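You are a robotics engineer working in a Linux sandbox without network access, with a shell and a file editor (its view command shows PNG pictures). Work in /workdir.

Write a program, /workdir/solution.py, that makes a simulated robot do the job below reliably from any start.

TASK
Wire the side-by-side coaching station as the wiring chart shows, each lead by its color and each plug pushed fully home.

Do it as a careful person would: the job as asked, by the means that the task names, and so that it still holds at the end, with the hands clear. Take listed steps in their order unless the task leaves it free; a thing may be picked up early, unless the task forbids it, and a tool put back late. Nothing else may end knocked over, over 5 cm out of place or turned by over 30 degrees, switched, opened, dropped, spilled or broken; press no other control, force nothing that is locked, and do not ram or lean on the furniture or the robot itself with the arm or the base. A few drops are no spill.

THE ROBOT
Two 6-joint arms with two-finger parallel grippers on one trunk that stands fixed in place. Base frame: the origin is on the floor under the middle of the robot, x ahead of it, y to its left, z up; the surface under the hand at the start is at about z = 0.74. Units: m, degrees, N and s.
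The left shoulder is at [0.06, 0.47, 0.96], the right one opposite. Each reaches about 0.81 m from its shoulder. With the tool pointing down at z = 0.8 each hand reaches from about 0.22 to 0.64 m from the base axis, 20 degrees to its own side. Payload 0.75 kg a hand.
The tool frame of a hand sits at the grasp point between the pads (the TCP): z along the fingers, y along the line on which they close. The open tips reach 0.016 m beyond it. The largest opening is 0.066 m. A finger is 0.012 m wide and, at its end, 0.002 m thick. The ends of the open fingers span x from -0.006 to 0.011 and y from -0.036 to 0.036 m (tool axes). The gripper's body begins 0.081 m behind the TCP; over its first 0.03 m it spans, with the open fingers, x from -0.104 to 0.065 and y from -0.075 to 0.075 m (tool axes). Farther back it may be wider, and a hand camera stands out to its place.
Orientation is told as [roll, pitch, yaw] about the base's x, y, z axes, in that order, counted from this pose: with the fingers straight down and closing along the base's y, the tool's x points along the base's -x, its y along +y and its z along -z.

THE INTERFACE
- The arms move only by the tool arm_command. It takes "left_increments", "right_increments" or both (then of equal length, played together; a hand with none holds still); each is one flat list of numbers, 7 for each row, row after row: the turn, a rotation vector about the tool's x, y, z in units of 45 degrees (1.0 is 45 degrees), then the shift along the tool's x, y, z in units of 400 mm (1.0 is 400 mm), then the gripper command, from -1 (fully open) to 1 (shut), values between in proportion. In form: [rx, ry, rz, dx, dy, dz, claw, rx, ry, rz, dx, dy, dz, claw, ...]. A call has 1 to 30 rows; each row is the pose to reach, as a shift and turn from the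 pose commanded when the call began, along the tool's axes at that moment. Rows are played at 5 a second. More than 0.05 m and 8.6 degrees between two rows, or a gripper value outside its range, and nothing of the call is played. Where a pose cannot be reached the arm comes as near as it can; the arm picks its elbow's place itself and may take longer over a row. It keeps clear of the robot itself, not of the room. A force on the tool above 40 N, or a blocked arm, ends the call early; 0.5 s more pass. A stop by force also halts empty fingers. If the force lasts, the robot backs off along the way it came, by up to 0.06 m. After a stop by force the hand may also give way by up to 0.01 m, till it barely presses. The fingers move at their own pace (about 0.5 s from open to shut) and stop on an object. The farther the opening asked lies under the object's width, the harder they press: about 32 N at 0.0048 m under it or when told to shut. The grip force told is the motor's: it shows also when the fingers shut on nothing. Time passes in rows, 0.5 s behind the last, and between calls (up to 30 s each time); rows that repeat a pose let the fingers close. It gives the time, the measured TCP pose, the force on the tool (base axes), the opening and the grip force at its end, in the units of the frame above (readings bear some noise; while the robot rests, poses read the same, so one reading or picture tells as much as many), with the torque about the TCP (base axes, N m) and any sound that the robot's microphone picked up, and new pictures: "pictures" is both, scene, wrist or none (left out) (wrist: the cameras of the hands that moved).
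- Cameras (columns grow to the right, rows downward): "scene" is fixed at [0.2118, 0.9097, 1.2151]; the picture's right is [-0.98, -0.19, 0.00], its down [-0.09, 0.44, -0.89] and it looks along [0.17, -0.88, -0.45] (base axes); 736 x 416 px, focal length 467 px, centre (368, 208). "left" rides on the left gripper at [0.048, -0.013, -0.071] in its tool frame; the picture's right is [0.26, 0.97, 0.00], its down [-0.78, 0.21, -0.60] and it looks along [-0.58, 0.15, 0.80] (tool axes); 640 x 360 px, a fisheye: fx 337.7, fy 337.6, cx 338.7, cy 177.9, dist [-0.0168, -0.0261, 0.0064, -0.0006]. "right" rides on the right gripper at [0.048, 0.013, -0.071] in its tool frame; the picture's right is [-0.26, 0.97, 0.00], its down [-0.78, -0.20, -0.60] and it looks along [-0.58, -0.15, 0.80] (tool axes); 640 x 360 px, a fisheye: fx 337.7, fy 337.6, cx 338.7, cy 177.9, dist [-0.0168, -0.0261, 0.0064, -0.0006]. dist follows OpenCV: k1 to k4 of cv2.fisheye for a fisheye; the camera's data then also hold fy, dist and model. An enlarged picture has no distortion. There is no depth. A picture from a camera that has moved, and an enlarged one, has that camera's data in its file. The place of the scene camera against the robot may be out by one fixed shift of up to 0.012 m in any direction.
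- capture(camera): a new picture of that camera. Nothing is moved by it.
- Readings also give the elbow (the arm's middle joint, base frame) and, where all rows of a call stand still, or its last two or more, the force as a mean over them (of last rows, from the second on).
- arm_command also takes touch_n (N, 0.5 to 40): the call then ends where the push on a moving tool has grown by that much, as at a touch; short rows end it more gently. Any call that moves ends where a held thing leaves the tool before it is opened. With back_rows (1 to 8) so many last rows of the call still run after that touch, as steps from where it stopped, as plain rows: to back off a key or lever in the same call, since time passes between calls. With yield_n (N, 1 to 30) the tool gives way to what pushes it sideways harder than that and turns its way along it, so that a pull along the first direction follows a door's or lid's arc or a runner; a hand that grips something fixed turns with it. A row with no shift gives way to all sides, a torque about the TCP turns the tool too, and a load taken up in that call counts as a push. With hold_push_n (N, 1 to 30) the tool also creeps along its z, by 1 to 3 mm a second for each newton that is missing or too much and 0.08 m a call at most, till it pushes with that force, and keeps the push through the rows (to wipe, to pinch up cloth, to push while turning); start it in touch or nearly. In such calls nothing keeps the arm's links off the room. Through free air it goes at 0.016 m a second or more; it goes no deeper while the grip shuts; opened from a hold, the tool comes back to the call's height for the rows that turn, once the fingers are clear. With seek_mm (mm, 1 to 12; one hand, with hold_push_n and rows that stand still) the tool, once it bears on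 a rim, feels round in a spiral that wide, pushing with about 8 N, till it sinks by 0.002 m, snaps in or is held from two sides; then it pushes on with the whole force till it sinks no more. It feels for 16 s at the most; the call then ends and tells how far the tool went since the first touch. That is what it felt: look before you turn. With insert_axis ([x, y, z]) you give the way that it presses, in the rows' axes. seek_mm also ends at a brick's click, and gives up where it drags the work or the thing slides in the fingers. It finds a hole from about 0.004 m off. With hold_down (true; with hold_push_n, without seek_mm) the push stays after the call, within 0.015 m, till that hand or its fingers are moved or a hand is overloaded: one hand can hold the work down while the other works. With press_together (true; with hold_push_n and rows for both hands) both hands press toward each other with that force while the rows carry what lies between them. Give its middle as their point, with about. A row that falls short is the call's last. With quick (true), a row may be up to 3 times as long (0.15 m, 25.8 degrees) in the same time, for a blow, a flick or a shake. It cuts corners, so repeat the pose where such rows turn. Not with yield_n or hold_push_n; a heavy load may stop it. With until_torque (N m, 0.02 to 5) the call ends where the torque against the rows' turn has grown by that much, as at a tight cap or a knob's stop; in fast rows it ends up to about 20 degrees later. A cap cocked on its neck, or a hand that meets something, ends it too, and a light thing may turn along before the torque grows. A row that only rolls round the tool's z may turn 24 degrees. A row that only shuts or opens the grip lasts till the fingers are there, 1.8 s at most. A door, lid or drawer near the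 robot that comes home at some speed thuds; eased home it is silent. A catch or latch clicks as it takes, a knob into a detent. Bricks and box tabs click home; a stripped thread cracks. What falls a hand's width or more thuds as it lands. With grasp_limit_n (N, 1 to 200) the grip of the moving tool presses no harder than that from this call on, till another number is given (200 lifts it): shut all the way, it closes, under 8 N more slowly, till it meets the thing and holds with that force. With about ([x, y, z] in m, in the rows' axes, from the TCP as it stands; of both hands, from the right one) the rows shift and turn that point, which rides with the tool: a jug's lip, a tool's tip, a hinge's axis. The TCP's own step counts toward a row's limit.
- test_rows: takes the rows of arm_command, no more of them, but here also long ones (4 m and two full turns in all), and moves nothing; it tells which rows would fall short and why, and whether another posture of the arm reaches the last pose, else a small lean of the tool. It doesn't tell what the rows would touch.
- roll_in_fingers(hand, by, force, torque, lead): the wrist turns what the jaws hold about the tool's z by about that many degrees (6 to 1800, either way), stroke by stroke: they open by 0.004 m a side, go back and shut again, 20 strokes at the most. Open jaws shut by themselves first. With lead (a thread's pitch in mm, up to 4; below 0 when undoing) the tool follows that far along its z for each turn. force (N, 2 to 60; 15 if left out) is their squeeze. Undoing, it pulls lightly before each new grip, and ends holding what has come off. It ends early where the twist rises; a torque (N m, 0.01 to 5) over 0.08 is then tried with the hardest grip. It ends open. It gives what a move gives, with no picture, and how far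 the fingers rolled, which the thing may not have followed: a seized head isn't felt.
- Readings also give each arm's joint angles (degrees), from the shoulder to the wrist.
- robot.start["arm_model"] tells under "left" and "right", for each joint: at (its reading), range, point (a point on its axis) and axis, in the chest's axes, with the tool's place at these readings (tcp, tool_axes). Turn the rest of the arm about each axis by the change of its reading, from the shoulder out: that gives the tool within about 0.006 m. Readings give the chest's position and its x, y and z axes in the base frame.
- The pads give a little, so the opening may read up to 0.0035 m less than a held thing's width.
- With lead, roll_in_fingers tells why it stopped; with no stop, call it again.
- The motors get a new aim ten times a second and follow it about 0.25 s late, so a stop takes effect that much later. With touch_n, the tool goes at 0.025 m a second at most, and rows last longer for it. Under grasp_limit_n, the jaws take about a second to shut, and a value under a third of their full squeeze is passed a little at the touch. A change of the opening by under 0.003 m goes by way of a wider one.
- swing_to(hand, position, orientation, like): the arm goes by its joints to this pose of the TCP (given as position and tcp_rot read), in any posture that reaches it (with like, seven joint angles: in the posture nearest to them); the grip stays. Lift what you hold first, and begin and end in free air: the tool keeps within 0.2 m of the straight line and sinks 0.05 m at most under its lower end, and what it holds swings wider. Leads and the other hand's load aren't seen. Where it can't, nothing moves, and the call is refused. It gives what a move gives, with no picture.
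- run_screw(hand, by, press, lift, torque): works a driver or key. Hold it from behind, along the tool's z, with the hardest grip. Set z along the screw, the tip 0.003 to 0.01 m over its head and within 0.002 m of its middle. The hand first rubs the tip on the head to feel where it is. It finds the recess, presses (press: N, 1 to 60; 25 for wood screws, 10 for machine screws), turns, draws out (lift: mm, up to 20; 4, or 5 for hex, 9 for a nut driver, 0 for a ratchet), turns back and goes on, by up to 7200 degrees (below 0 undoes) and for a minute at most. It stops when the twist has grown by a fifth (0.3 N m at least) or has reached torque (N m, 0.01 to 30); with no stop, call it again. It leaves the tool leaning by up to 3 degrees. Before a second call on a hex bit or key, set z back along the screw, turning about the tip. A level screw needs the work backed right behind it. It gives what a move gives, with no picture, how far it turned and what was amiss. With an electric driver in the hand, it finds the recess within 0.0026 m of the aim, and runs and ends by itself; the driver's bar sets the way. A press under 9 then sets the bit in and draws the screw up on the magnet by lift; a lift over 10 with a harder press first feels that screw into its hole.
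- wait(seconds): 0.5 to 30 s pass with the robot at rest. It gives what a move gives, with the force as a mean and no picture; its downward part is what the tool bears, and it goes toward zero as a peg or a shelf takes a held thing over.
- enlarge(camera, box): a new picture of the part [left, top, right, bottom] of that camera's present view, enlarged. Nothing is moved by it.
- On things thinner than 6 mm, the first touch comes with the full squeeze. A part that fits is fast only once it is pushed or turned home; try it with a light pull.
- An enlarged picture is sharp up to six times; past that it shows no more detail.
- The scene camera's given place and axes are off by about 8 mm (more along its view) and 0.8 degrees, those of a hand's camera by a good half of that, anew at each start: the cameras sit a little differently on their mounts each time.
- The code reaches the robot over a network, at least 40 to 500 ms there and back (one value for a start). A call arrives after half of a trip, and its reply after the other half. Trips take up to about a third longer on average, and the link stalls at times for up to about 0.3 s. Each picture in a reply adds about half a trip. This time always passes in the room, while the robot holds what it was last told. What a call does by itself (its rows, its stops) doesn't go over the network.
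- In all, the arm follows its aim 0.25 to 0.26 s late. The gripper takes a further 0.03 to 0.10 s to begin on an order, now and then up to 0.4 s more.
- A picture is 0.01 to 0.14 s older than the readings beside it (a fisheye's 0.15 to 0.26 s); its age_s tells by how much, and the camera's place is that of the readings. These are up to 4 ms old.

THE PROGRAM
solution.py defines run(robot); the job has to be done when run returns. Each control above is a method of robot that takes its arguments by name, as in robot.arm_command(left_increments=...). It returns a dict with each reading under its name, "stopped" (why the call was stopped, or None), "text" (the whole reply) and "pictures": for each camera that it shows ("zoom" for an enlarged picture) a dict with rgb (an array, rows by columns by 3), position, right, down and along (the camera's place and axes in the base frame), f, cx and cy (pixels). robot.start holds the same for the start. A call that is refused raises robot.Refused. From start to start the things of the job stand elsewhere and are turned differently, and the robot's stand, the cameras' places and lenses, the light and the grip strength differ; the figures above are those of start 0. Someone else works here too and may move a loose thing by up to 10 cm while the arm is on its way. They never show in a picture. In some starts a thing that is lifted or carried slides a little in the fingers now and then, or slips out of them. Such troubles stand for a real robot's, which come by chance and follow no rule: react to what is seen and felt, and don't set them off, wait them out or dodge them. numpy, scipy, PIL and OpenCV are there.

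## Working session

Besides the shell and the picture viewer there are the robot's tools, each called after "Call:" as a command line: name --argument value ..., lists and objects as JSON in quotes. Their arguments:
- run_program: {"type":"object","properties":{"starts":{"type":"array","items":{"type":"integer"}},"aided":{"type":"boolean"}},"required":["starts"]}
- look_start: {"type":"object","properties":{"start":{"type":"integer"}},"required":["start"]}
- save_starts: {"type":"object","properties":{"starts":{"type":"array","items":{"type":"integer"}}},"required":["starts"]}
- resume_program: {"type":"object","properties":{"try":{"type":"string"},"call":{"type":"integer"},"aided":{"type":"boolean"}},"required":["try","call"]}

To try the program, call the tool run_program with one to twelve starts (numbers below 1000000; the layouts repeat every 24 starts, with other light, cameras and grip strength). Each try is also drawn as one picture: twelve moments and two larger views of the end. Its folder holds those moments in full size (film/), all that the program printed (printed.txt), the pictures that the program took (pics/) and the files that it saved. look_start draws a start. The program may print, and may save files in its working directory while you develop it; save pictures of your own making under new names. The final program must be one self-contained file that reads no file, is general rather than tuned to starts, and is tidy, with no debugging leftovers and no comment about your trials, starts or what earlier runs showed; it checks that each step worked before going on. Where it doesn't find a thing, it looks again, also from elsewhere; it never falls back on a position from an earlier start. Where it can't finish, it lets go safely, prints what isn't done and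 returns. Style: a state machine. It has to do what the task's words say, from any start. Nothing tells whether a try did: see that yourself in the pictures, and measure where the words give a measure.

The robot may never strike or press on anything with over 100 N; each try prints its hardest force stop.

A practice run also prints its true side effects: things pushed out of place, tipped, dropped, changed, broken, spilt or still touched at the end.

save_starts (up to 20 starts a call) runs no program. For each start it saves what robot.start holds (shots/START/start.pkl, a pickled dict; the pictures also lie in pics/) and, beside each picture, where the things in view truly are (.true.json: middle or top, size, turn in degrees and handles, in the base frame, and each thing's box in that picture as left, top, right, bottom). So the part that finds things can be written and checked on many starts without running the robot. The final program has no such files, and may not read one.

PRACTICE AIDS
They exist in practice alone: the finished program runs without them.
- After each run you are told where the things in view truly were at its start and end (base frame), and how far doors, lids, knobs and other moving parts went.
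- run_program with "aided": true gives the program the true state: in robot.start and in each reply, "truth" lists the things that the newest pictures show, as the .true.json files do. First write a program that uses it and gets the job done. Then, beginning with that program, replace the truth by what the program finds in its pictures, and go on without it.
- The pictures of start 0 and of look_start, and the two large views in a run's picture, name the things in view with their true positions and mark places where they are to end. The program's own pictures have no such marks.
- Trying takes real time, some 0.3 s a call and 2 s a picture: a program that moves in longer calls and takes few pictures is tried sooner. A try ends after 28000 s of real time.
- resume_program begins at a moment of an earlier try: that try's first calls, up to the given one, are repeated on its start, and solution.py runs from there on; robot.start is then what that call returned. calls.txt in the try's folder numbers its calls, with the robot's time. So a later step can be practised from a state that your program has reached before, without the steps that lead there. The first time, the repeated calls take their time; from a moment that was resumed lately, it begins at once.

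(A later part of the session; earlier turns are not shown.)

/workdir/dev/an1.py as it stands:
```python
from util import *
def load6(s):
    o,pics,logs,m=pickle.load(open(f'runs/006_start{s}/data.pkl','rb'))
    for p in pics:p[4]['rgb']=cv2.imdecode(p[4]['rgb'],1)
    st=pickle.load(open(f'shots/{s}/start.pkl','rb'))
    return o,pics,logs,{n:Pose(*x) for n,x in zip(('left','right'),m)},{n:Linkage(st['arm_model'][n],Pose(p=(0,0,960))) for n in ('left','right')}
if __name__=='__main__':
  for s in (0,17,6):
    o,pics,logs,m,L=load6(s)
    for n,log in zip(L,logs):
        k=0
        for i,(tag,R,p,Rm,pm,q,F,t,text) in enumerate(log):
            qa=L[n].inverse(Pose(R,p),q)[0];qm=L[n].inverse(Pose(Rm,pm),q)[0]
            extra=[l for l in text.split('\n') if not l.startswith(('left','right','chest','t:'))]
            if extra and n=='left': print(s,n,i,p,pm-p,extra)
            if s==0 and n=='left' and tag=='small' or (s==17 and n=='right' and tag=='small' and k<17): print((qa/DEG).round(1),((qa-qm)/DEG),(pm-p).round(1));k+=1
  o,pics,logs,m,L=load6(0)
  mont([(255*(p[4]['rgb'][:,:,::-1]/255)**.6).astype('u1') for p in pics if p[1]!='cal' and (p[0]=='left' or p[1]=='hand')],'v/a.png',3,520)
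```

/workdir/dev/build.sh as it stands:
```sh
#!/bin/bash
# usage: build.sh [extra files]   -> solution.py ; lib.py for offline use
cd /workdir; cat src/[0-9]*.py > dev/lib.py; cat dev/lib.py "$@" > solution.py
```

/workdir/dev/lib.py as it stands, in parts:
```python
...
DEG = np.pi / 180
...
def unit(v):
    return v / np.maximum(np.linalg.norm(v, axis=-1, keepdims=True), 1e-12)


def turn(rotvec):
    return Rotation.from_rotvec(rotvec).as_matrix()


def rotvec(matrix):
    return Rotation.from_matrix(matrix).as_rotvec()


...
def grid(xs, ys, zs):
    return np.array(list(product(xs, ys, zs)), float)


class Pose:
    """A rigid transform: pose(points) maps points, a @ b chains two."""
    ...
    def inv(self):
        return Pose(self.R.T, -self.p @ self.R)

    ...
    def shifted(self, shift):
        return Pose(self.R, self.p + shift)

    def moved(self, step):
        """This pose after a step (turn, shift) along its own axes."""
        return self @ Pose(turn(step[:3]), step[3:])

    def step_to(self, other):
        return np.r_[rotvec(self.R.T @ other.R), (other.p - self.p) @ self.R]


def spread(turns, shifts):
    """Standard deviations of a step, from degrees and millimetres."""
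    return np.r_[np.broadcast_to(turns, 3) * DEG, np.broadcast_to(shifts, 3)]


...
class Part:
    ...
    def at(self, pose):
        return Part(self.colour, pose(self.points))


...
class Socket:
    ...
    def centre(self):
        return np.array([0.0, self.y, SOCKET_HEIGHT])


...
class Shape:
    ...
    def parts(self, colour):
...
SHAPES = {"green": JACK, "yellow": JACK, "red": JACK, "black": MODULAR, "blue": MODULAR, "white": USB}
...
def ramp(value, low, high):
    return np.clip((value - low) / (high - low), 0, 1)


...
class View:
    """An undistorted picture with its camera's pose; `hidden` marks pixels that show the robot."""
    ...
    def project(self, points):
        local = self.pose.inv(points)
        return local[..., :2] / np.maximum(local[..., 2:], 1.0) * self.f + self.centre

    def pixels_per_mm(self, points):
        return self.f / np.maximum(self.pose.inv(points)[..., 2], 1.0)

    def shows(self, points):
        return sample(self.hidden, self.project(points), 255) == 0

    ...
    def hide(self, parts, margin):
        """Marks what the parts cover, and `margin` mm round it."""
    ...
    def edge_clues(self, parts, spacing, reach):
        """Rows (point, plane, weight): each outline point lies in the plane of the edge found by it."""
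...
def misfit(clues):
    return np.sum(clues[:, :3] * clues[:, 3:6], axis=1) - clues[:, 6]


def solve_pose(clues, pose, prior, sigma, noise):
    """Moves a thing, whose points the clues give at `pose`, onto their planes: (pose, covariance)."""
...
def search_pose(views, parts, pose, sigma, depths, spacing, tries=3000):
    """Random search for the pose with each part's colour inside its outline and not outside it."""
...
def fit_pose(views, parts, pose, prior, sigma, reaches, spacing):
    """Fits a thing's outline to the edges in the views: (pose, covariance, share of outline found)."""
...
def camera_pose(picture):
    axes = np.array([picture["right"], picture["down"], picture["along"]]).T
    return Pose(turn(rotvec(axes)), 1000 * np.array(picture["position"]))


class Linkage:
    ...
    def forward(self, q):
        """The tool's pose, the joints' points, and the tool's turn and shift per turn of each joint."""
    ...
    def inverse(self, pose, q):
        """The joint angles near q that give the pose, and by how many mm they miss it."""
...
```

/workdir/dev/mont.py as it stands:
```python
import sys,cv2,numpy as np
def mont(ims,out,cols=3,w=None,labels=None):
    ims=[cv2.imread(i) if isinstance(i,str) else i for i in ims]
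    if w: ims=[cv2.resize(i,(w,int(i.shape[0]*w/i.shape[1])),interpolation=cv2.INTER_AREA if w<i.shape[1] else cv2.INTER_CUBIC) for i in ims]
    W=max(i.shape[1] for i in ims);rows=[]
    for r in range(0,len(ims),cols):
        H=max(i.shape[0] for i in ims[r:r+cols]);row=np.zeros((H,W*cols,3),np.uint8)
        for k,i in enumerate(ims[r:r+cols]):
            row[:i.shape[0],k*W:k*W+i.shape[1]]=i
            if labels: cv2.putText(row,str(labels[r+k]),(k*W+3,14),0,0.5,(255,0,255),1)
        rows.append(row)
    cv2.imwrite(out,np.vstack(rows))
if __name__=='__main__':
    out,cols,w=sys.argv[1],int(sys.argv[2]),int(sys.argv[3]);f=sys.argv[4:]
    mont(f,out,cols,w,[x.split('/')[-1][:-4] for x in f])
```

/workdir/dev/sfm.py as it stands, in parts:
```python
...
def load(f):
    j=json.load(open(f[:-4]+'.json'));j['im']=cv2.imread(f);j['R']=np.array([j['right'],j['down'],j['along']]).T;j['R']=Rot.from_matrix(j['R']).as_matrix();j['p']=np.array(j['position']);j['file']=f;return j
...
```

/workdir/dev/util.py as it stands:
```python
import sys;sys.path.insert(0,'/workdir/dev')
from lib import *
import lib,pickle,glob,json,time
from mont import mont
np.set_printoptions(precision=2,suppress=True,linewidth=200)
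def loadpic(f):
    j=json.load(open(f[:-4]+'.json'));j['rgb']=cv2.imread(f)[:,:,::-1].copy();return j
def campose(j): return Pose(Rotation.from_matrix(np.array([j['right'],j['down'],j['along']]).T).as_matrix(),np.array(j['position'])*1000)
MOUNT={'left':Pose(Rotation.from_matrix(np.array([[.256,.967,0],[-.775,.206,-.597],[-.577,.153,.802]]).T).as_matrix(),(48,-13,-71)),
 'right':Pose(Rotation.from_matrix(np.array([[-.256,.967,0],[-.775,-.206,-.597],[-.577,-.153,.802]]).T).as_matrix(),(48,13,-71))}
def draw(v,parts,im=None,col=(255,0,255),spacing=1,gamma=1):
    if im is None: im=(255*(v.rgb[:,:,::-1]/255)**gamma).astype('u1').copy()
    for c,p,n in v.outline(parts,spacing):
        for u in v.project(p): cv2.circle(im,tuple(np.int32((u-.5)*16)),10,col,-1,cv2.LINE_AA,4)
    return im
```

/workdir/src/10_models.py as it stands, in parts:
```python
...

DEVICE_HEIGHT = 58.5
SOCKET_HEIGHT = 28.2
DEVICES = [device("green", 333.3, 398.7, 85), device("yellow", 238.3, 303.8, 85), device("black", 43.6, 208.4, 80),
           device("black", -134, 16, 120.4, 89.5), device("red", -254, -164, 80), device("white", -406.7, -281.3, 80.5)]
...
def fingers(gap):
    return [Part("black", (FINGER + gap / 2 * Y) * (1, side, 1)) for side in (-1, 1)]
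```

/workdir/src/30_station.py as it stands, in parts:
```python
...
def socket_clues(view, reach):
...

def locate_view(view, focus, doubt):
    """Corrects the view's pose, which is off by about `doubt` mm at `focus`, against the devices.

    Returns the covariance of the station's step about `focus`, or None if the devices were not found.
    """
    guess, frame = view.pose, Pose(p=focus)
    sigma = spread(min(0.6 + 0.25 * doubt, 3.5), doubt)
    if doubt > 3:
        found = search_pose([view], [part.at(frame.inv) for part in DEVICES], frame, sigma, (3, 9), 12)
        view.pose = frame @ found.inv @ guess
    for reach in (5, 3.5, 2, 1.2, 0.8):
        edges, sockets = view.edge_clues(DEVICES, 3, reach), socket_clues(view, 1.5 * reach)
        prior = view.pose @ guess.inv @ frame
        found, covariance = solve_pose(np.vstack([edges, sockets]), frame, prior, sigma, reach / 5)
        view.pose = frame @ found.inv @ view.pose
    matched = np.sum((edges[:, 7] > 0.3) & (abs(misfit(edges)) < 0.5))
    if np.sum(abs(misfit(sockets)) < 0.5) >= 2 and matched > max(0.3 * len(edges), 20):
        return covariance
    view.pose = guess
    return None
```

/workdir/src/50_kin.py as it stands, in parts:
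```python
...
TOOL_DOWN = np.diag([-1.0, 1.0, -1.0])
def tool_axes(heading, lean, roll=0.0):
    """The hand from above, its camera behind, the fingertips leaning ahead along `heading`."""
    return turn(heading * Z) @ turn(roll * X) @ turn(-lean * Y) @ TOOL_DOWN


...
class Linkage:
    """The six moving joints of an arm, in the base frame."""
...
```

```bash
cd /workdir && cat >> dev/util.py <<'E'
ST={0:(-.72,474.81,-14.83),17:(-1.01,579.58,30.16),21:(.03,430.31,36.85),8:(.09,483.96,-112.55),9:(-.2,529.04,38.52),6:(.37,582.14,41.86)}
def station(s): return Pose(turn(ST[s][0]*DEG*Z),(*ST[s][1:],740.2))
def true_plugs(s):
    o={}
    for c in ('scene','left','right'):
        for t in json.load(open(f'/workdir/shots/{s%24}/pics/000_{c}.true.json'))['things']:
            if 'plug' in t['name']: o[tuple(t['centre'])]=t
    return list(o.values())
E
cat > dev/t1.py <<'E'
from util import *
import collections
out=pickle.load(open('dev/cal2.pkl','rb'))
print(collections.Counter((t['name'][:-5],tuple(t.get('size',())),t['centre'][2],t.get('tilt')) for s in range(24) for t in true_plugs(s)))
R=[]
for s in out:
    for t in true_plugs(s):
        col=t['name'].split()[0];P=station(s).inv@Pose(turn((t['yaw']+90)*DEG*Z),np.array(t['centre'])*1000)@Pose(p=(11,0,0));V=[]
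        for r in out[s][3]:
            v=View(r[6],r[3]);v.hidden=r[7]
            if v.shows(P(grid((-40,15),(-8,8),(0,)))).all() and v.pixels_per_mm(P.p)>1.5: V.append(v)
        if len(V)>=3: R.append((s,col,P,V))
pickle.dump(R,open('dev/plugs.pkl','wb'))
ims=[]
for col in ('green','red','black','blue','white'):
    c=sorted([(-v.pixels_per_mm(P.p),i,k) for i,(s,cc,P,V) in enumerate(R) if cc==col for k,v in enumerate(V)])[:5]
    for _,i,k in c:
        s,cc,P,V=R[i];parts=SHAPES[col].parts(col);T,cov,q=fit_pose(V,parts,P,P,spread((1,1,3),(2,2,.5)),(3,2,1,1),1.5);v=V[k]
        u=v.project(T((-11,0,0)));k=300/(60*v.pixels_per_mm(P.p));A=np.array([[k,0,150-k*u[0]+k/2-.5],[0,k,120-k*u[1]+k/2-.5]])
        w=View(dict(rgb=cv2.warpAffine(v.rgb,A,(300,240),flags=cv2.INTER_CUBIC),f=v.f*k,cx=150+k*(v.centre[0]-u[0]),cy=120+k*(v.centre[1]-u[1])),v.pose)
        ims.append(draw(w,[p.at(T) for p in parts],spacing=2));print(s,col,len(V),P.step_to(T)/spread(1,1),round(q,2))
mont(ims,'v/a.png',5)
E
python dev/t1.py | uniq
```

```text
Counter({('red', (0.012, 0.012, 0.05), 0.746, 90): 48, ('green', (0.012, 0.012, 0.05), 0.746, 90): 47, ('black', (0.015, 0.013, 0.049), 0.746, 90): 46, ('yellow', (0.012, 0.012, 0.05), 0.746, 90): 46, ('white', (0.016, 0.01, 0.045), 0.745, 90): 45, ('black', (0.015, 0.013, 0.049), 0.747, 89): 2, ('yellow', (0.012, 0.012, 0.05), 0.746, 88): 1, ('green', (0.012, 0.012, 0.05), 0.746, 89): 1, ('white', (0.016, 0.01, 0.045), 0.745, 89): 1, ('white', (0.016, 0.01, 0.045), 0.748, 90): 1, ('white', (0.016, 0.01, 0.045), 0.748, 91): 1, ('yellow', (0.012, 0.012, 0.05), 0.746, 89): 1})
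9 red 4 [-0.12  0.38 -0.39  0.46  0.32  0.39] 0.69
6 red 4 [ 0.11  0.52  0.52  3.17 -1.73 -0.18] 0.81
6 red 5 [ 0.18  0.63  0.06  2.58 -1.94 -0.06] 0.74
9 red 6 [-0.12  0.52 -0.24  0.18  0.55  0.44] 0.61
8 red 6 [ 0.    0.01 -1.13 -0.59 -1.17  0.02] 0.12
6 black 3 [-0.68 -0.13  0.81  0.5  -2.64  0.54] 0.61
9 black 5 [ 0.    1.2  -0.65 -0.89  0.49  0.33] 0.76
6 black 3 [-0.68 -0.13  0.81  0.5  -2.64  0.54] 0.61
0 black 3 [-0.26  0.31  0.2   0.01  0.87 -0.73] 0.38
21 black 3 [-0.8   0.47 -0.19 -2.62  0.86  0.39] 0.8
9 white 5 [-0.11  0.05 -0.01 -1.18  1.52  0.1 ] 0.8
21 white 3 [ 0.09  0.16 -0.6  -2.76 -0.74 -0.26] 0.83
9 white 4 [-0.1   0.1  -0.16 -0.21  1.67 -0.28] 0.84
0 white 3 [ 0.01  0.04 -0.96 -1.31 -0.22  0.11] 0.11
9 white 5 [-0.11  0.05 -0.01 -1.18  1.52  0.1 ] 0.8
```

View /workdir/v/a.png

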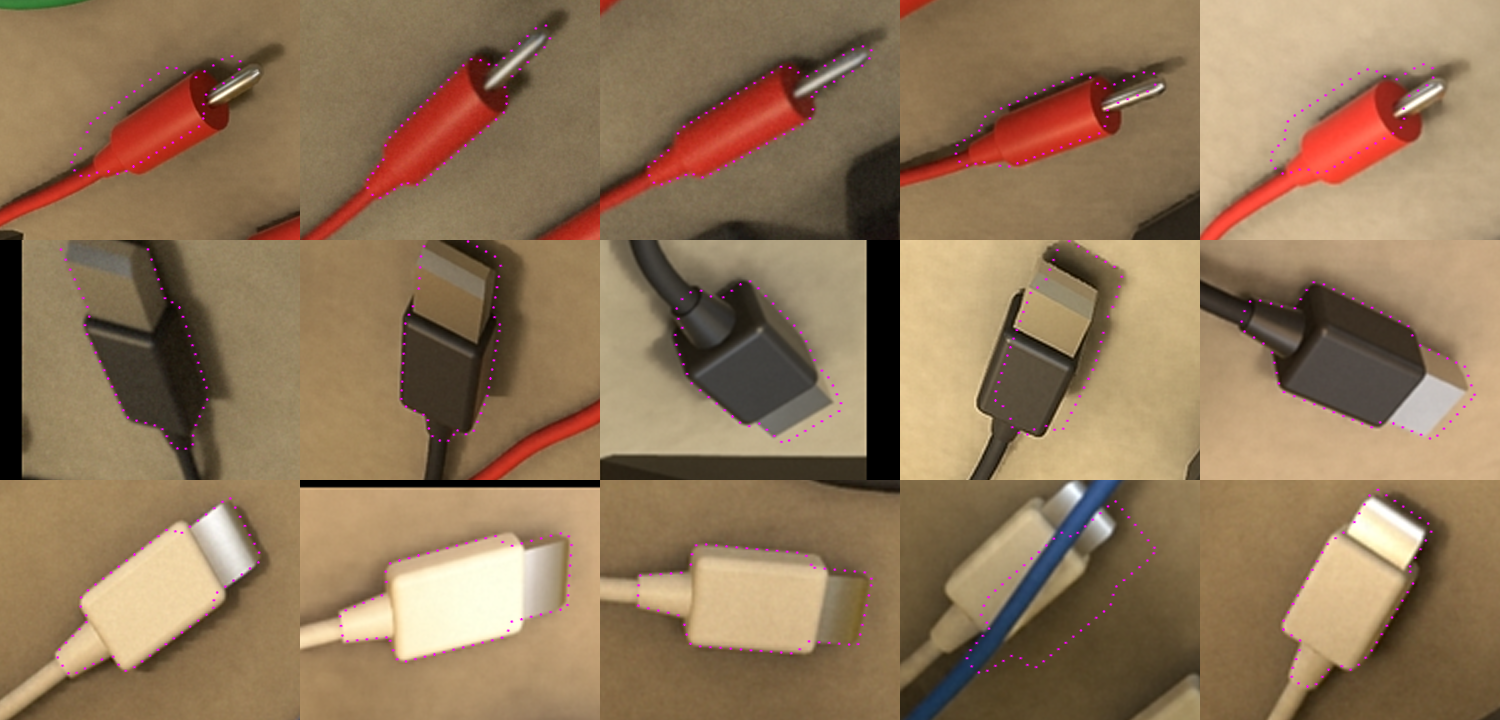

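```bash
cd /workdir && cat > dev/t1.py <<'E'
from an1 import *
for s in (0,8):
    o,pics,logs,m,L=load6(s)
    if s==0: print({k:v for k,v in pics[5][4].items() if k!='rgb'}); print(L['left'].limits/DEG,L['left'].used,L['left'].axes,L['right'].axes)
    for n,log in zip(L,logs):
        E=[];F=[]
        for h,tag,q,gap,pic in pics:
            if h==n and tag=='cal':
                l=[l for l in log if np.allclose(l[5],q)][0];M=Pose(l[3],l[4]);T=camera_pose(pic)@m[n].inv;E.append(np.r_[rotvec(T.R@M.R.T)/DEG,T.p-M.p]);K=L[n].forward(q)[0];F.append(np.r_[rotvec(K.R@M.R.T)/DEG,K.p-M.p])
        print(s,n,'pic-read',np.median(E,0),np.std(E,0),'fk-read',np.median(F,0),np.std(F,0))
        if s==8 and n=='left':
          qp=None
          for i,(tag,R,p,Rm,pm,q,F,t,text) in enumerate(log[:40]):
            qa=L[n].inverse(Pose(R,p),q)[0];qm=L[n].inverse(Pose(Rm,pm),q)[0]
            if qp is not None: print(tag[:3],((qm-qp)/DEG).round(1),((qa-qm)/DEG),np.array(F))
            qp=qm
E
python dev/t1.py
```

```text
{'position': array([0.24, 0.25, 0.96]), 'right': array([-0.08,  0.99, -0.06]), 'down': array([0.65, 0.1 , 0.76]), 'along': array([ 0.76,  0.02, -0.65]), 'f': 438.2, 'cx': 316.8, 'cy': 336.7, 'age_s': 0.203}
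[[-175.  175.]
 [-104.   70.]
 [   2.  178.]
 [-175.  175.]
 [-105.  126.]
 [-175.  175.]] [0 1 3 4 5 6] [[ 0.    0.   -1.  ]
 [ 0.67  0.74  0.  ]
 [ 0.67  0.74  0.  ]
 [-0.73  0.67  0.12]
 [ 0.67  0.74 -0.  ]
 [ 0.01 -0.01  1.  ]] [[ 0.    0.    1.  ]
 [-0.65  0.76  0.  ]
 [-0.65  0.76  0.  ]
 [ 0.76  0.65 -0.08]
 [-0.65  0.76  0.  ]
 [-0.01 -0.01 -1.  ]]
0 left pic-read [-0.03 -0.07  0.04 -0.01  0.15 -0.34] [0.04 0.07 0.06 0.39 0.7  0.23] fk-read [-0.01 -0.02  0.01  0.13  0.07  0.12] [0.04 0.04 0.05 0.17 0.23 0.25]
0 right pic-read [-0.06  0.04 -0.    0.59  0.24  0.03] [0.08 0.07 0.04 0.37 0.25 0.55] fk-read [-0.02 -0.    0.02 -0.    0.06  0.02] [0.04 0.04 0.05 0.24 0.15 0.26]
8 left pic-read [-0.06  0.04  0.05  0.25 -0.49  0.07] [0.08 0.09 0.07 0.39 0.4  0.17] fk-read [ 0.01  0.    0.   -0.01 -0.01 -0.09] [0.04 0.04 0.05 0.24 0.21 0.25]
 [ 16.6  20.3   1.8 -15.2 -14.7 -63.9] [ 0.18  0.82  0.32 -0.84  0.09  0.08] [0.6 0.  2.1]
 [ 0.1  0.1  0.  -0.1 -0.   0. ] [ 0.11  0.75  0.29 -0.73  0.12  0.03] [1.3 0.  1.3]
 [ 0.   0.1  0.2 -0.  -0.1 -0.3] [ 0.11  0.65  0.12 -0.68  0.24  0.34] [-1.1  0.1  0.4]
 [-0.   0.   0.   0.1 -0.1 -0.1] [ 0.13  0.63  0.09 -0.76  0.35  0.39] [ 1.6 -0.4  1.1]
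 [ 0.   0.   0.1 -0.1  0.   0.1] [ 0.08  0.63  0.04 -0.67  0.34  0.28] [-1.2  0.5  0.3]
 [ 0.  -5.6 -3.9  1.3 10.7 -3. ] [ 0.07 -0.46 -0.94 -0.53  0.87  0.05] [ 0.2 -0.1 -1.8]
big [-13.8 -10.6   8.2  13.8  -8.9  59.8] [ 0.32 -0.74  0.35 -1.05 -0.2   1.15] [ 3.9 -1.4  0.7]
big [ 28.1   4.4   1.4 -10.6 -14.3  35.3] [ 0.23  0.89 -0.72 -0.46  0.51  0.28] [-2.1  2.3  0.7]
big [  6.9  14.9 -23.6   4.9  12.3  -7.1] [ 0.18  0.88 -0.54  0.11  0.2   0.05] [-2.2  3.  -0.9]
big [  2.4  11.6 -17.5   2.8   5.  -18.9] [ 0.11  0.55 -0.29  0.04  0.14 -0.19] [-2.9  4.2 -0.4]
big [ -8.5  -1.6  24.6  41.8 -42.  -74. ] [-0.14  0.7   0.54 -0.07 -0.48  0.09] [ 0.7 -0.6  2. ]
big [  9.8  17.8 -60.2 -39.4  66.1  59. ] [ 0.1   0.86 -0.23 -0.1  -0.23  0.21] [-4.1  7.  -1.9]
big [  0.8  -5.6  35.2  18.8 -55.5 -32.7] [-0.1  -0.75 -0.1   0.31 -0.01 -0.3 ] [ 2.6 -3.2 -0.1]
big [ 10.6  15.  -65.4 -20.3  67.3  38.3] [  0.41  11.88 -23.5   -0.17  12.74   0.57] [-1.8  5.2 -1.9]
big [-33.8 -34.2 102.6  54.  -74.3 -89.2] [ 0.88 -1.75  1.28 -5.92 -0.1   7.13] [0.8 0.2 0.7]
big [ -1.7  -0.5 -18.7 -45.1  31.3  39.7] [ 0.53 -1.49 -1.35 -1.81  2.81  2.67] [-1.2  0.7 -1.9]
big [  3.1  -1.8   2.4  -9.4   3.9 108.2] [ 1.12 -1.97 -0.4  -1.15  2.76  2.28] [ 0.9 -0.5 -1.7]
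big [  3.4  15.2 -23.    4.8   8.1  21.2] [ 0.43 -0.17 -0.76 -0.75  2.34  1.73] [-3.3  4.  -0.8]
big [ 24.1 -40.9  48.9 -17.7 -21.1 -40.1] [ 1.56 -0.88 -1.9   0.23  4.    0.71] [ 1.7 -2.4 -0.2]
big [ 13.   10.1 -16.2  -2.4   8.6  12. ] [ 0.64  1.1  -3.18  0.87  3.6   0.12] [ 0.3  3.3 -2.2]
 [-19.2  24.2 -14.8 -25.  -11.3  25.3] [ 0.38  0.26 -1.3   0.47  2.13 -0.6 ] [-1.1  2.8  0.3]
big [ -0.1  12.5   1.2 -14.   -9.6  17.8] [ 0.47 -0.51  0.89  1.38  1.53 -1.21] [ 1.2 -0.4  2.2]
sma [1.2 0.2 1.3 1.  0.9 1.4] [ 0.82 -2.17  1.07  1.9   2.09 -1.15] [ 0.6 -2.  -1.6]
sma [ 0.5 -0.1  0.7  0.5  0.4  0.4] [ 0.78 -2.52  0.87  1.88  2.18 -1.02] [ 2.2 -2.4 -2.8]
sma [-0.  -0.  -0.   0.1  0.1  0.1] [ 0.42 -2.11  0.47  1.43  1.68 -1.51] [-0.2 -1.9 -2.1]
sma [-0.3 -0.1  0.1 -1.4 -0.4  0.5] [ 0.35 -1.65 -0.02  2.42  1.64 -2.44] [-0.9  0.6 -0.6]
sma [-0.5  0.1 -0.8  0.1 -0.1 -1.1] [ 0.4  -1.31  0.34  1.94  1.35 -1.74] [-1.2  0.9 -0.1]
sma [-0.4 -0.  -0.  -0.9 -0.7  0.1] [ 0.41 -0.9  -0.02  2.44  1.62 -2.26] [-1.8  1.9  1. ]
sma [-0.4  0.1 -0.5  0.1 -0.3 -1. ] [ 0.44 -0.58  0.05  1.93  1.56 -1.71] [-1.7  3.5  1.7]
sma [-0.2  0.2 -0.2 -0.1 -0.4 -0.2] [ 0.46 -0.59  0.06  1.88  1.79 -1.7 ] [-2.1  1.6  2.5]
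sma [-0.1  0.3 -0.4 -0.1  0.  -0.1] [ 0.37 -0.74  0.3   1.77  1.59 -1.83] [-2.3  3.3  1.4]
sma [-0.3  0.1 -0.2 -0.  -0.4 -0.4] [ 0.49 -0.68  0.33  1.61  1.84 -1.61] [-1.3  3.   0.7]
sma [-0.1  0.2 -0.1 -0.1  0.   0. ] [ 0.56 -0.84  0.4   1.69  1.82 -1.65] [-1.7  3.   1.8]
sma [ 0.1 -0.  -0.   0.1  0.1 -0.1] [ 0.88 -1.23  0.81  2.04  2.13 -1.19] [0.2 1.  0.1]
sma [ 0.5 -0.   0.4 -0.2  0.3  1.2] [ 0.75 -1.62  0.8   2.61  2.22 -2.04] [ 0.6 -2.5 -0.6]
sma [ 0.4 -0.   0.4  0.3  0.4  0.4] [ 0.75 -2.    0.77  2.74  2.23 -2.02] [ 1.4 -1.6 -1.9]
sma [ 0.5 -0.   0.3  0.9  0.7  0.1] [ 0.65 -2.37  0.89  2.21  1.88 -1.72] [ 1.5 -2.5 -2.4]
sma [-0.  -0.1  0.3  0.1 -0.1  0. ] [ 0.86 -2.52  0.81  2.3   2.17 -1.54] [ 2.7 -1.7 -2.1]
sma [ 0.3 -0.1  0.4 -0.3  0.   0.8] [ 0.76 -2.59  0.6   2.78  2.34 -2.11] [ 1.8 -2.9 -4.2]
8 right pic-read [ 0.03  0.02  0.01 -0.34  0.21  0.37] [0.17 0.08 0.07 0.44 0.41 1.24] fk-read [ 0.02 -0.02 -0.01  0.02  0.07  0.24] [0.07 0.05 0.04 0.28 0.27 0.32]
```

```bash
cd /workdir && python - <<'E'
s=open('src/30_station.py').read()
a=s.index('def locate_view')
s=s[:a]+'''def locate_view(view, focus, sigma):
    """Corrects the view's pose, which is off by a step of about `sigma` at `focus`, against the devices.

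    Returns the covariance of that step, or None if the devices were not found.
    """
    guess, frame, doubt = view.pose, Pose(p=focus), sigma[3:].max() + 150 * sigma[:3].max()
    if doubt > 3:
        found = search_pose([view], [part.at(frame.inv) for part in DEVICES], frame, sigma, (3, 9), 12)
        view.pose = frame @ found.inv @ guess
    for reach in (5, 3.5, 2, 1.2, 0.8) if doubt > 1.5 else (2, 1.2, 0.8):
        edges, sockets = view.edge_clues(DEVICES, 3, reach), socket_clues(view, 1.5 * reach)
        prior = view.pose @ guess.inv @ frame
        found, covariance = solve_pose(np.vstack([edges, sockets]), frame, prior, 2 * sigma, reach / 5)
        view.pose = frame @ found.inv @ view.pose
    matched = np.sum((edges[:, 7] > 0.3) & (abs(misfit(edges)) < 0.5))
    if np.sum(abs(misfit(sockets)) < 0.5) >= 2 and matched > max(0.3 * len(edges), 20):
        return covariance
    view.pose = guess
    return None


def find_station(picture):
    """The station's rough pose in the base frame, from a picture of the scene camera."""
    view = View(picture, camera_pose(picture))
    pose = search_pose([view], DEVICES, Pose(p=(520, 0, TABLE_HEIGHT)), spread((0.3, 0.3, 7), (60, 60, 3)), (6, 20), 20, 6000)
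    pose = search_pose([view], DEVICES, pose, spread((0.5, 0.5, 2), (12, 20, 5)), (4, 10), 12, 1000)
    return Pose(turn(pose.heading * Z), np.r_[pose.p[:2], TABLE_HEIGHT])


'''
open('src/30_station.py','w').write(s)
s=open('src/10_models.py').read()
s=s.replace("DEVICE_HEIGHT = 58.5","TABLE_HEIGHT = 740.0\nDEVICE_HEIGHT = 58.5")
open('src/10_models.py','w').write(s)
E
cat >> src/50_kin.py <<'E'
    def weight_torques(self, q):
        """The torque (N m) that the arm's own weight puts on each joint."""
        tool, points, jacobian = self.forward(q)
        middles = np.array([points[0], (points[1] + 2 * points[2]) / 3, (2 * points[2] + points[4]) / 3,
                            (points[2] + 3 * points[4]) / 4, tool((0, 0, -140)), tool((-20, 0, -95))])
        weights = np.triu(np.broadcast_to(LINK_WEIGHTS, (6, 6)))
        levers = (weights @ middles - weights.sum(axis=1)[:, None] * points) / 1000
        return np.sum(np.cross(levers, -Z) * jacobian[:3].T, axis=1)


def twists(axes, points, focus):
    """The turn, and the shift at `focus`, per turn about each of these axes."""
    return np.c_[axes, np.cross(axes, focus - points)].T


class Calibration:
    """Where the tool truly is in the station's frame, learnt from views of the devices.

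    The unknowns come in sixes: a step of the base, the joints' zeros, their sag per N m, a step of the tool.
    """
    DOUBTS = np.r_[spread((0.08, 0.08, 2), (15, 15, 3)), np.radians([0.01, 0.7, 0.7, 2, 2.3, 3]),
                   np.radians([0.01, 0.04, 0.15, 0.3, 0.5, 1]), spread(0.35, 0.7)]
    USUAL_SAG = np.radians([0, 0, 0.13, 0.8, 0.5, 0])
    SCATTER = spread(0.12, 0.5)

    def __init__(self, linkage, base, mount):
        self.linkage, self.first_base, self.mount = linkage, base, mount
        self.values, self.covariance, self.sightings = np.zeros(24), np.diag(self.DOUBTS ** 2), []

    @property
    def base(self):
        return Pose().moved(self.values[:6]) @ self.first_base

    def bend(self, q):
        return self.values[6:12] + (self.USUAL_SAG + self.values[12:18]) * self.linkage.weight_torques(q)

    def tool(self, q):
        return self.base @ self.linkage.forward(q + self.bend(q))[0].moved(self.values[18:])

    def joints(self, tool, near):
        """The joint readings, near these, at which the tool has this pose, and by how many mm they miss."""
        q, miss = self.linkage.inverse(self.base.inv @ tool @ Pose().moved(self.values[18:]).inv, near)
        return q - self.bend(q - self.bend(q)), miss

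    def slopes(self, q, focus):
        """The tool's turn, and shift at `focus`, per change of each unknown."""
        tool, points, jacobian = self.linkage.forward(q + self.values[6:12])
        tool, joints = self.base @ tool, twists(jacobian[:3].T @ self.base.R.T, self.base(points), focus)
        return np.hstack([twists(np.eye(3), 0, focus), np.eye(6)[:, 3:], joints, joints * self.linkage.weight_torques(q),
                          twists(tool.R.T, tool.p, focus), np.eye(6)[:, 3:] @ tool.R])

    def doubt(self, q, focus):
        slopes = self.slopes(q, focus)
        return np.sqrt(np.diag(slopes @ self.covariance @ slopes.T) + self.SCATTER ** 2)

    def learn(self, q, camera, focus, covariance):
        trust = np.linalg.inv(4 * covariance + np.diag(self.SCATTER ** 2))
        self.sightings.append((q, camera @ self.mount.inv, Pose(p=focus), trust))
        for tolerance in (1e6, 1e3, 30, 30) if len(self.sightings) < 8 else (30,):
            normal, pull = np.diag(self.DOUBTS ** -2), -self.values / self.DOUBTS ** 2
            for q, seen, frame, trust in self.sightings:
                miss, slopes = frame.step_to(seen @ self.tool(q).inv @ frame), self.slopes(q, frame.p)
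                weighted = slopes.T @ trust / (1 + miss @ trust @ miss / tolerance)
                normal, pull = normal + weighted @ slopes, pull + weighted @ miss
            self.covariance = np.linalg.inv(normal)
            self.values = self.values + self.covariance @ pull


E
sed -i 's/^TOOL_DOWN = .*/&\nLINK_WEIGHTS = (0.0, 7.8, 2.9, 3.9, 2.5, 6.9)/' src/50_kin.py
cat > src/60_arm.py <<'E'
OPEN = 66.0
# How far each joint comes to rest behind its command when it has turned back, and ahead.
JOINT_LAG = np.radians([[-0.2, -0.9, -0.4, -0.25, -0.3, -0.2], [0.2, 0.85, 0.5, 0.25, 0.3, 0.2]])


def fisheye_pixels(picture, rays):
    intrinsics = np.array([[picture["f"], 0, picture["cx"]], [0, picture["fy"], picture["cy"]], [0, 0, 1]])
    flat = (rays[:, :2] / np.maximum(rays[:, 2:], 1e-3))[None]
    return cv2.fisheye.distortPoints(flat, intrinsics, np.array(picture["dist"], float))[0]


class Arm:
    """One arm with its gripper and camera. Poses are the tool's true ones in the station's frame."""

    def __init__(self, robot, name, station):
        self.robot, self.name, self.side = robot, name, 1 if name == "left" else -1
        chest = Pose(turn(rotvec(np.array(robot.start["chest axes"]).T)), 1000 * np.array(robot.start["chest position"]))
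        self.linkage = Linkage(robot.start["arm_model"][name], chest)
        self.lens = robot.start["pictures"][name]
        self.read(robot.start)
        self.aim, self.opening, self.lag = self.reading, OPEN, JOINT_LAG.copy()
        self.told_mount = self.reading.inv @ camera_pose(self.lens)
        self.calibration = Calibration(self.linkage, station.inv, self.told_mount)

    def read(self, reply):
        turned = Rotation.from_euler("xyz", reply[self.name + "_tcp_rot"], degrees=True).as_matrix()
        self.reading = Pose(turned @ TOOL_DOWN, 1000 * np.array(reply[self.name + "_position"]))
        told = np.radians(reply[self.name + "_joint angles"])[self.linkage.used]
        self.q = self.linkage.inverse(self.reading, told)[0]
        self.gap = 1000 * reply[self.name + "_finger_gap"]
        self.force = np.array(reply[self.name + "_force"])
        self.reply = reply

    @property
    def pose(self):
        return self.calibration.tool(self.q)

    @property
    def mount(self):
        return self.calibration.mount

    def play(self, aims, **options):
        """Commands a row for each aim, a pose as the readings give it. Returns why it was stopped, if it was."""
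        for first in range(0, len(aims), 30):
            batch = aims[first:first + 30]
            rows = [np.r_[self.aim.step_to(aim) / spread(45, 400), 1 - 2 * self.opening / OPEN] for aim in batch]
            self.read(self.robot.arm_command(**{self.name + "_increments": np.ravel(rows).tolist()}, **options))
            self.aim = batch[-1]
            trace(self, options)  #DEV
            if self.reply["stopped"] or np.any(abs(self.aim.step_to(self.reading)) > spread(5, 30)):
                self.aim = self.reading
                return self.reply["stopped"] or "fell short"
        return None

    def way(self, q, pace=1.0):
        """The aims that take the command to these joint angles, each joint turning evenly."""
        start = self.linkage.inverse(self.aim, self.q)[0]
        for count in range(1, 200):
            aims = [self.linkage.forward(start + (q - start) * (k + 1) / count)[0] for k in range(count)]
            steps = np.array([a.step_to(b) for a, b in zip([self.aim] + aims, aims)]) / spread(8.3, 48)
            if np.linalg.norm(steps.reshape(-1, 3), axis=1).max() <= pace:
                break
        return aims

    def go(self, pose, pace=1.0, rest=0, **options):
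        aims = self.way(self.calibration.joints(pose, self.q)[0], pace)
        return self.play(aims + aims[-1:] * rest, **options)

    def grip(self, opening, **options):
        self.opening = opening
        return self.play([self.aim] * 2, **options)

    def nudge(self, pose, rest=0, **options):
        """A short, exact move: each joint is commanded beyond its goal by the lag that it will keep."""
        before, goal = self.q, self.calibration.joints(pose, self.q)[0]
        ahead = (goal > before).astype(int)
        share = ramp(abs(goal - before), 0, 0.06 * DEG)
        command = goal + share * self.lag[ahead, range(6)] + (1 - share) * self.lag.mean(axis=0)
        aims = self.way(command, 0.3)
        stopped = self.play(aims + aims[-1:] * rest, **options)
        if not stopped:
            self.lag[ahead, range(6)] += 0.6 * share * (goal - self.q)
        note("nudge", self.name, (goal - before) / DEG, (command - goal) / DEG, (goal - self.q) / DEG, self.pose.p - pose.p)  #DEV
        return stopped

    def look(self, point, radius):
        """An enlarged view of what lies within `radius` of a point."""
        camera = self.pose @ self.mount
        ray = camera.inv(point)
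        corners = fisheye_pixels(self.lens, ray + radius * grid((-1, 1), (-1, 1), (0,)))
        box = np.r_[np.maximum(corners.min(axis=0), 0), np.minimum(corners.max(axis=0), self.lens["rgb"].shape[1::-1])]
        picture = self.robot.enlarge(camera=self.name, box=np.round(box).astype(int).tolist())["pictures"]["zoom"]
        view = View(picture, camera)
        view.hide([part.at(self.pose) for part in fingers(self.gap)], 1.0)
        keep(self, view, picture)  #DEV
        return view

    def find_mount(self):
        """Finds the camera's true place on the hand from its view of the open fingers."""
        view = self.look(self.pose((0, 0, 5)), 55)
        view.pose, view.hidden[:] = Pose(), 0
        parts, sigma = [part.at(self.told_mount.inv) for part in fingers(self.gap)], spread(0.4, (3.5, 3.5, 7))
        pose = search_pose([view], parts, Pose(), sigma, (0.7, 2), 3, 1500)
        pose, _, found = fit_pose([view], parts, pose, Pose(), sigma, (2, 1, 0.5, 0.4), 1)
        self.calibration.mount = self.told_mount @ pose.inv
        note("mount", self.name, self.mount.p, found)  #DEV
        return found

    def learn_from(self, view, focus):
        doubt = self.calibration.doubt(self.q, focus)
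        guess = view.pose  #DEV
        covariance = locate_view(view, focus, doubt)
        note("learn", self.name, doubt / spread(1, 1), covariance is not None and Pose(p=focus).step_to(view.pose @ guess.inv @ Pose(p=focus)) / spread(1, 1))  #DEV
        if covariance is not None:
            self.calibration.learn(self.q, view.pose, focus, covariance)
        return covariance is not None

    def viewing(self, point, heading, dip, distance):
        """The tool's pose from which the camera sees a point just past the fingertips."""
        ray = unit(np.array([14.0, 0.0, 16.0]) - self.mount.p)
        R = tool_axes(0, np.arccos(-ray[0]) - dip)
        R = turn((heading - np.arctan2(*(R @ ray)[1::-1])) * Z) @ R
        return Pose(R, point - R @ (self.mount.p + distance * ray))


E
cat > src/05_dev.py <<'E'
#DEV{
import pickle as _pickle, time as _time, os as _os
np.set_printoptions(precision=2, suppress=True, linewidth=250)
_state = {"t": 0, "n": 0, "calls": 0}
def note(*a):
    line = "%6.1f " % _state["t"] + " ".join(str(np.round(x, 2)) if isinstance(x, (float, np.floating)) else str(x) for x in a)
    if _os.environ.get("NOTE"): print(line)
    elif "runs/" in _os.getcwd(): open("log.txt", "a").write(line + "\n")
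def trace(arm, options):
    r = arm.reply; _state["t"] = r["t"]; _state["calls"] += 1
    extra = [l for l in r["text"].split("\n") if not l.startswith(("left", "right", "chest", "t:", "stops so far"))]
    with open("trace.pkl", "ab") as f: _pickle.dump((arm.name, r["t"], arm.linkage.inverse(arm.aim, arm.q)[0], arm.q, arm.force, options, r["stopped"], arm.pose.R, arm.pose.p), f)
    note("  #%d" % _state["calls"], arm.name[0], arm.pose.p.round(1), "F", arm.force, "gap", arm.gap, options or "", " | ".join(extra)[:400])
def keep(arm, view, picture):
    _state["n"] += 1; _state["calls"] += 1; view.number = _state["n"]
    told = camera_pose(picture) @ arm.told_mount.inv
    note("  #%d view" % _state["calls"], _state["n"], arm.name[0], "f", view.f, "drift", told.p - arm.reading.p)
    _views.append((arm.name, view, arm.pose, arm.gap, arm.q))
    flush(3)
_views = []
def flush(left=0):
    while len(_views) > left:
        name, v, tool, gap, q = _views.pop(0)
        _pickle.dump(dict(name=name, png=cv2.imencode(".png", v.rgb)[1], hidden=cv2.imencode(".png", v.hidden)[1], f=v.f, cx=v.centre[0], cy=v.centre[1],
                          pose=(v.pose.R, v.pose.p), tool=(tool.R, tool.p), gap=gap, q=q, marks=getattr(v, "marks", [])), open("view%03d.pkl" % v.number, "wb"))
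def mark(views, colour, pose):
    for v in views: v.marks = getattr(v, "marks", []) + [(colour, pose.R, pose.p)]
#DEV}
E
cat >> dev/util.py <<'E'
def rundir(r): return sorted(glob.glob(f'/workdir/runs/*{r}'))[-1]
def loadview(r,n):
    d=pickle.load(open(f'{rundir(r)}/view{n:03d}.pkl','rb'));d['rgb']=cv2.imdecode(d['png'],1);v=View(d,Pose(*d['pose']));v.hidden=cv2.imdecode(d['hidden'],0)
    v.tool=Pose(*d['tool']);v.gap=d['gap'];v.name=d['name'];v.q=d['q'];v.marks=d['marks'];v.number=n;return v
def loadtrace(r):
    o=[]
    with open(rundir(r)+'/trace.pkl','rb') as f:
        while f.peek(1): o.append(pickle.load(f))
    return o
E
cat > dev/show.py <<'E'
from util import *
r,cols,w=sys.argv[1],int(sys.argv[2]),int(sys.argv[3]);ns=[n for a in sys.argv[4:] for n in (range(int(a.split('-')[0]),int(a.split('-')[-1])+1))];ims=[]
for n in ns:
    v=loadview(r,n);k=v.pixels_per_mm(v.pose((0,0,250)));im=draw(v,DEVICES,spacing=10/k,gamma=.75,col=(255,255,0))
    for i,(c,R,p) in enumerate(v.marks): draw(v,[q.at(Pose(R,p)) for q in SHAPES[c].parts(c)],im,(255,0,255),7/v.pixels_per_mm(p))
    ims.append(im[::-1,::-1].copy())
mont(ims,'/workdir/v/a.png',cols,w,ns)
E
cat > dev/exp2.py <<'E'
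def survey(robot):
    S=find_station(robot.start['pictures']['scene']);note('station',S.p,S.heading/DEG)
    arms=[Arm(robot,n,S) for n in ('left','right')]
    for a in arms:
        a.park=S.inv@Pose(tool_axes(0,0),(330,a.side*400,980))
        a.play([a.aim.shifted(10*Z)],touch_n=.5);a.go(a.park)
    for a in arms:
        s=a.side
        for i,(y,az,dip,D) in enumerate([(250,0,50,340),(150,-30,45,320),(50,-55,35,300),(320,35,60,280),(200,-10,65,260)]):
            f=np.array([0,s*y,28.]);a.go(a.viewing(f-30*X,s*az*DEG,dip*DEG,D),rest=1)
            if i==0: a.find_mount()
            a.learn_from(a.look(f-30*X,170),f)
        a.go(a.park)
    return S,arms
def run(robot):
    S,arms=survey(robot);L,R=arms;rng=np.random.default_rng(1)
    for a in arms:
        for y,lean in ((330,20),(110,35)):
            T=Pose(tool_axes(0,lean*DEG),(-60,a.side*y,45));a.go(T.shifted(80*Z));a.go(T.shifted(10*Z));note('---')
            for k in range(6): a.nudge(T)
            for k in range(1,7): a.nudge(T.shifted(4*k*X))
            for k in range(3): a.play([a.aim]*3)
            for k in range(2):
                T2=T.shifted(24*X+rng.normal(size=3)*2);note('--')
                for j in range(4): a.nudge(T2)
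            a.go(T.shifted(80*Z))
        a.go(a.park)
    flush()
E
dev/build.sh dev/exp2.py; python -c "import solution"
```

```text
(no output)
```

Call:
run_program --starts '[0,17,9]'

```text
start 0: the program ran to its end; ended at 168 s after 134 calls; force stops 0; side effects: none; picture: runs/007_start0/film.png
truly, at the start (base frame, m): green lead middle [0.347, 0.335, 0.745]; green plug middle [0.285, 0.452, 0.746], turned 20.0 degrees; green plug middle [0.33, 0.469, 0.746], turned 20.0 degrees; black lead middle [0.317, -0.029, 0.743]; black plug middle [0.319, 0.103, 0.746], turned -6.0 degrees; black plug middle [0.367, 0.098, 0.746], turned -6.0 degrees; white lead middle [0.388, -0.444, 0.742]; white plug middle [0.37, -0.313, 0.745], turned -3.0 degrees; white plug middle [0.418, -0.315, 0.745], turned -3.0 degrees; yellow lead middle [0.276, 0.208, 0.743]; yellow plug middle [0.273, 0.343, 0.746], turned -9.0 degrees; yellow plug middle [0.32, 0.335, 0.746], turned -9.0 degrees; red lead middle [0.353, -0.101, 0.749]; red plug middle [0.35, -0.021, 0.746], turned 2.0 degrees; red plug middle [0.398, -0.019, 0.746], turned 2.0 degrees; blue lead middle [0.338, -0.366, 0.746]
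truly, at the end (base frame, m): green lead middle [0.347, 0.335, 0.745]; green plug middle [0.285, 0.452, 0.746], turned 20.0 degrees; green plug middle [0.33, 0.469, 0.746], turned 20.0 degrees; black lead middle [0.317, -0.029, 0.743]; black plug middle [0.319, 0.103, 0.746], turned -6.0 degrees; black plug middle [0.367, 0.098, 0.746], turned -6.0 degrees; white lead middle [0.388, -0.444, 0.742]; white plug middle [0.37, -0.313, 0.745], turned -3.0 degrees; white plug middle [0.418, -0.315, 0.745], turned -3.0 degrees; yellow lead middle [0.276, 0.208, 0.743]; yellow plug middle [0.273, 0.343, 0.746], turned -9.0 degrees; yellow plug middle [0.32, 0.335, 0.746], turned -9.0 degrees; red lead middle [0.353, -0.101, 0.749]; red plug middle [0.35, -0.021, 0.746], turned 2.0 degrees; red plug middle [0.398, -0.019, 0.746], turned 2.0 degrees; blue lead middle [0.338, -0.366, 0.746]

start 17: the program ran to its end; ended at 154 s after 134 calls; force stops 0; side effects: none; picture: runs/007_start17/film.png
truly, at the start (base frame, m): green lead middle [0.438, 0.203, 0.743]; green plug middle [0.346, 0.302, 0.746], turned 33.0 degrees; green plug middle [0.386, 0.328, 0.746], turned 33.0 degrees; black lead middle [0.36, -0.059, 0.758]; black plug middle [0.371, 0.008, 0.746], turned 7.0 degrees; black plug middle [0.419, 0.013, 0.746], turned 7.0 degrees; white lead middle [0.324, -0.256, 0.742]; white plug middle [0.336, -0.124, 0.745], turned -16.0 degrees; white plug middle [0.382, -0.137, 0.745], turned -16.0 degrees; yellow lead middle [0.511, 0.383, 0.743]; yellow plug middle [0.559, 0.504, 0.746], turned -24.0 degrees; yellow plug middle [0.602, 0.484, 0.746], turned -24.0 degrees; red lead middle [0.449, -0.061, 0.743]; red plug middle [0.484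, 0.071, 0.746], turned -30.0 degrees; red plug middle [0.526, 0.047, 0.746], turned -30.0 degrees; blue lead middle [0.459, -0.348, 0.743]
truly, at the end (base frame, m): green lead middle [0.438, 0.203, 0.743]; green plug middle [0.346, 0.302, 0.746], turned 33.0 degrees; green plug middle [0.386, 0.328, 0.746], turned 33.0 degrees; black lead middle [0.36, -0.059, 0.758]; black plug middle [0.371, 0.008, 0.746], turned 7.0 degrees; black plug middle [0.419, 0.013, 0.746], turned 7.0 degrees; white lead middle [0.324, -0.256, 0.742]; white plug middle [0.336, -0.124, 0.745], turned -16.0 degrees; white plug middle [0.382, -0.137, 0.745], turned -16.0 degrees; yellow lead middle [0.511, 0.383, 0.743]; yellow plug middle [0.559, 0.504, 0.746], turned -24.0 degrees; red lead middle [0.449, -0.061, 0.743]; red plug middle [0.484, 0.071, 0.746], turned -30.0 degrees; red plug middle [0.526, 0.047, 0.746], turned -30.0 degrees; blue lead middle [0.459, -0.348, 0.743]; blue plug middle [0.484, -0.216, 0.746], turned -21.0 degrees

start 9: the program ran to its end; ended at 155 s after 134 calls; force stops 0; side effects: none; picture: runs/007_start9/film.png
truly, at the start (base frame, m): green lead middle [0.361, 0.229, 0.745]; green plug middle [0.294, 0.334, 0.746], turned 14.0 degrees; green plug middle [0.338, 0.371, 0.746], turned 14.0 degrees; black lead middle [0.33, -0.128, 0.743]; black plug middle [0.31, 0.003, 0.746], turned 3.0 degrees; black plug middle [0.358, 0.005, 0.746], turned 3.0 degrees; white lead middle [0.364, -0.359, 0.742]; white plug middle [0.367, -0.227, 0.745], turned -12.0 degrees; white plug middle [0.414, -0.236, 0.745], turned -12.0 degrees; yellow lead middle [0.381, 0.269, 0.743]; yellow plug middle [0.389, 0.404, 0.746],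 turned -12.0 degrees; yellow plug middle [0.435, 0.391, 0.746], turned -9.0 degrees; red lead middle [0.415, 0.003, 0.743]; red plug middle [0.44, 0.136, 0.746], turned -21.0 degrees; red plug middle [0.485, 0.119, 0.746], turned -21.0 degrees; blue lead middle [0.483, -0.26, 0.743]
truly, at the end (base frame, m): green lead middle [0.361, 0.229, 0.745]; green plug middle [0.294, 0.334, 0.746], turned 14.0 degrees; green plug middle [0.338, 0.371, 0.746], turned 14.0 degrees; black lead middle [0.33, -0.128, 0.743]; black plug middle [0.31, 0.003, 0.746], turned 3.0 degrees; black plug middle [0.358, 0.005, 0.746], turned 3.0 degrees; white lead middle [0.364, -0.359, 0.742]; white plug middle [0.367, -0.227, 0.745], turned -12.0 degrees; white plug middle [0.414, -0.236, 0.745], turned -12.0 degrees; yellow lead middle [0.381, 0.269, 0.743]; yellow plug middle [0.389, 0.404, 0.746], turned -12.0 degrees; yellow plug middle [0.435, 0.391, 0.746], turned -9.0 degrees; red lead middle [0.415, 0.003, 0.743]; red plug middle [0.44, 0.136, 0.746], turned -21.0 degrees; red plug middle [0.485, 0.119, 0.746], turned -21.0 degrees; blue lead middle [0.483, -0.26, 0.743]
```

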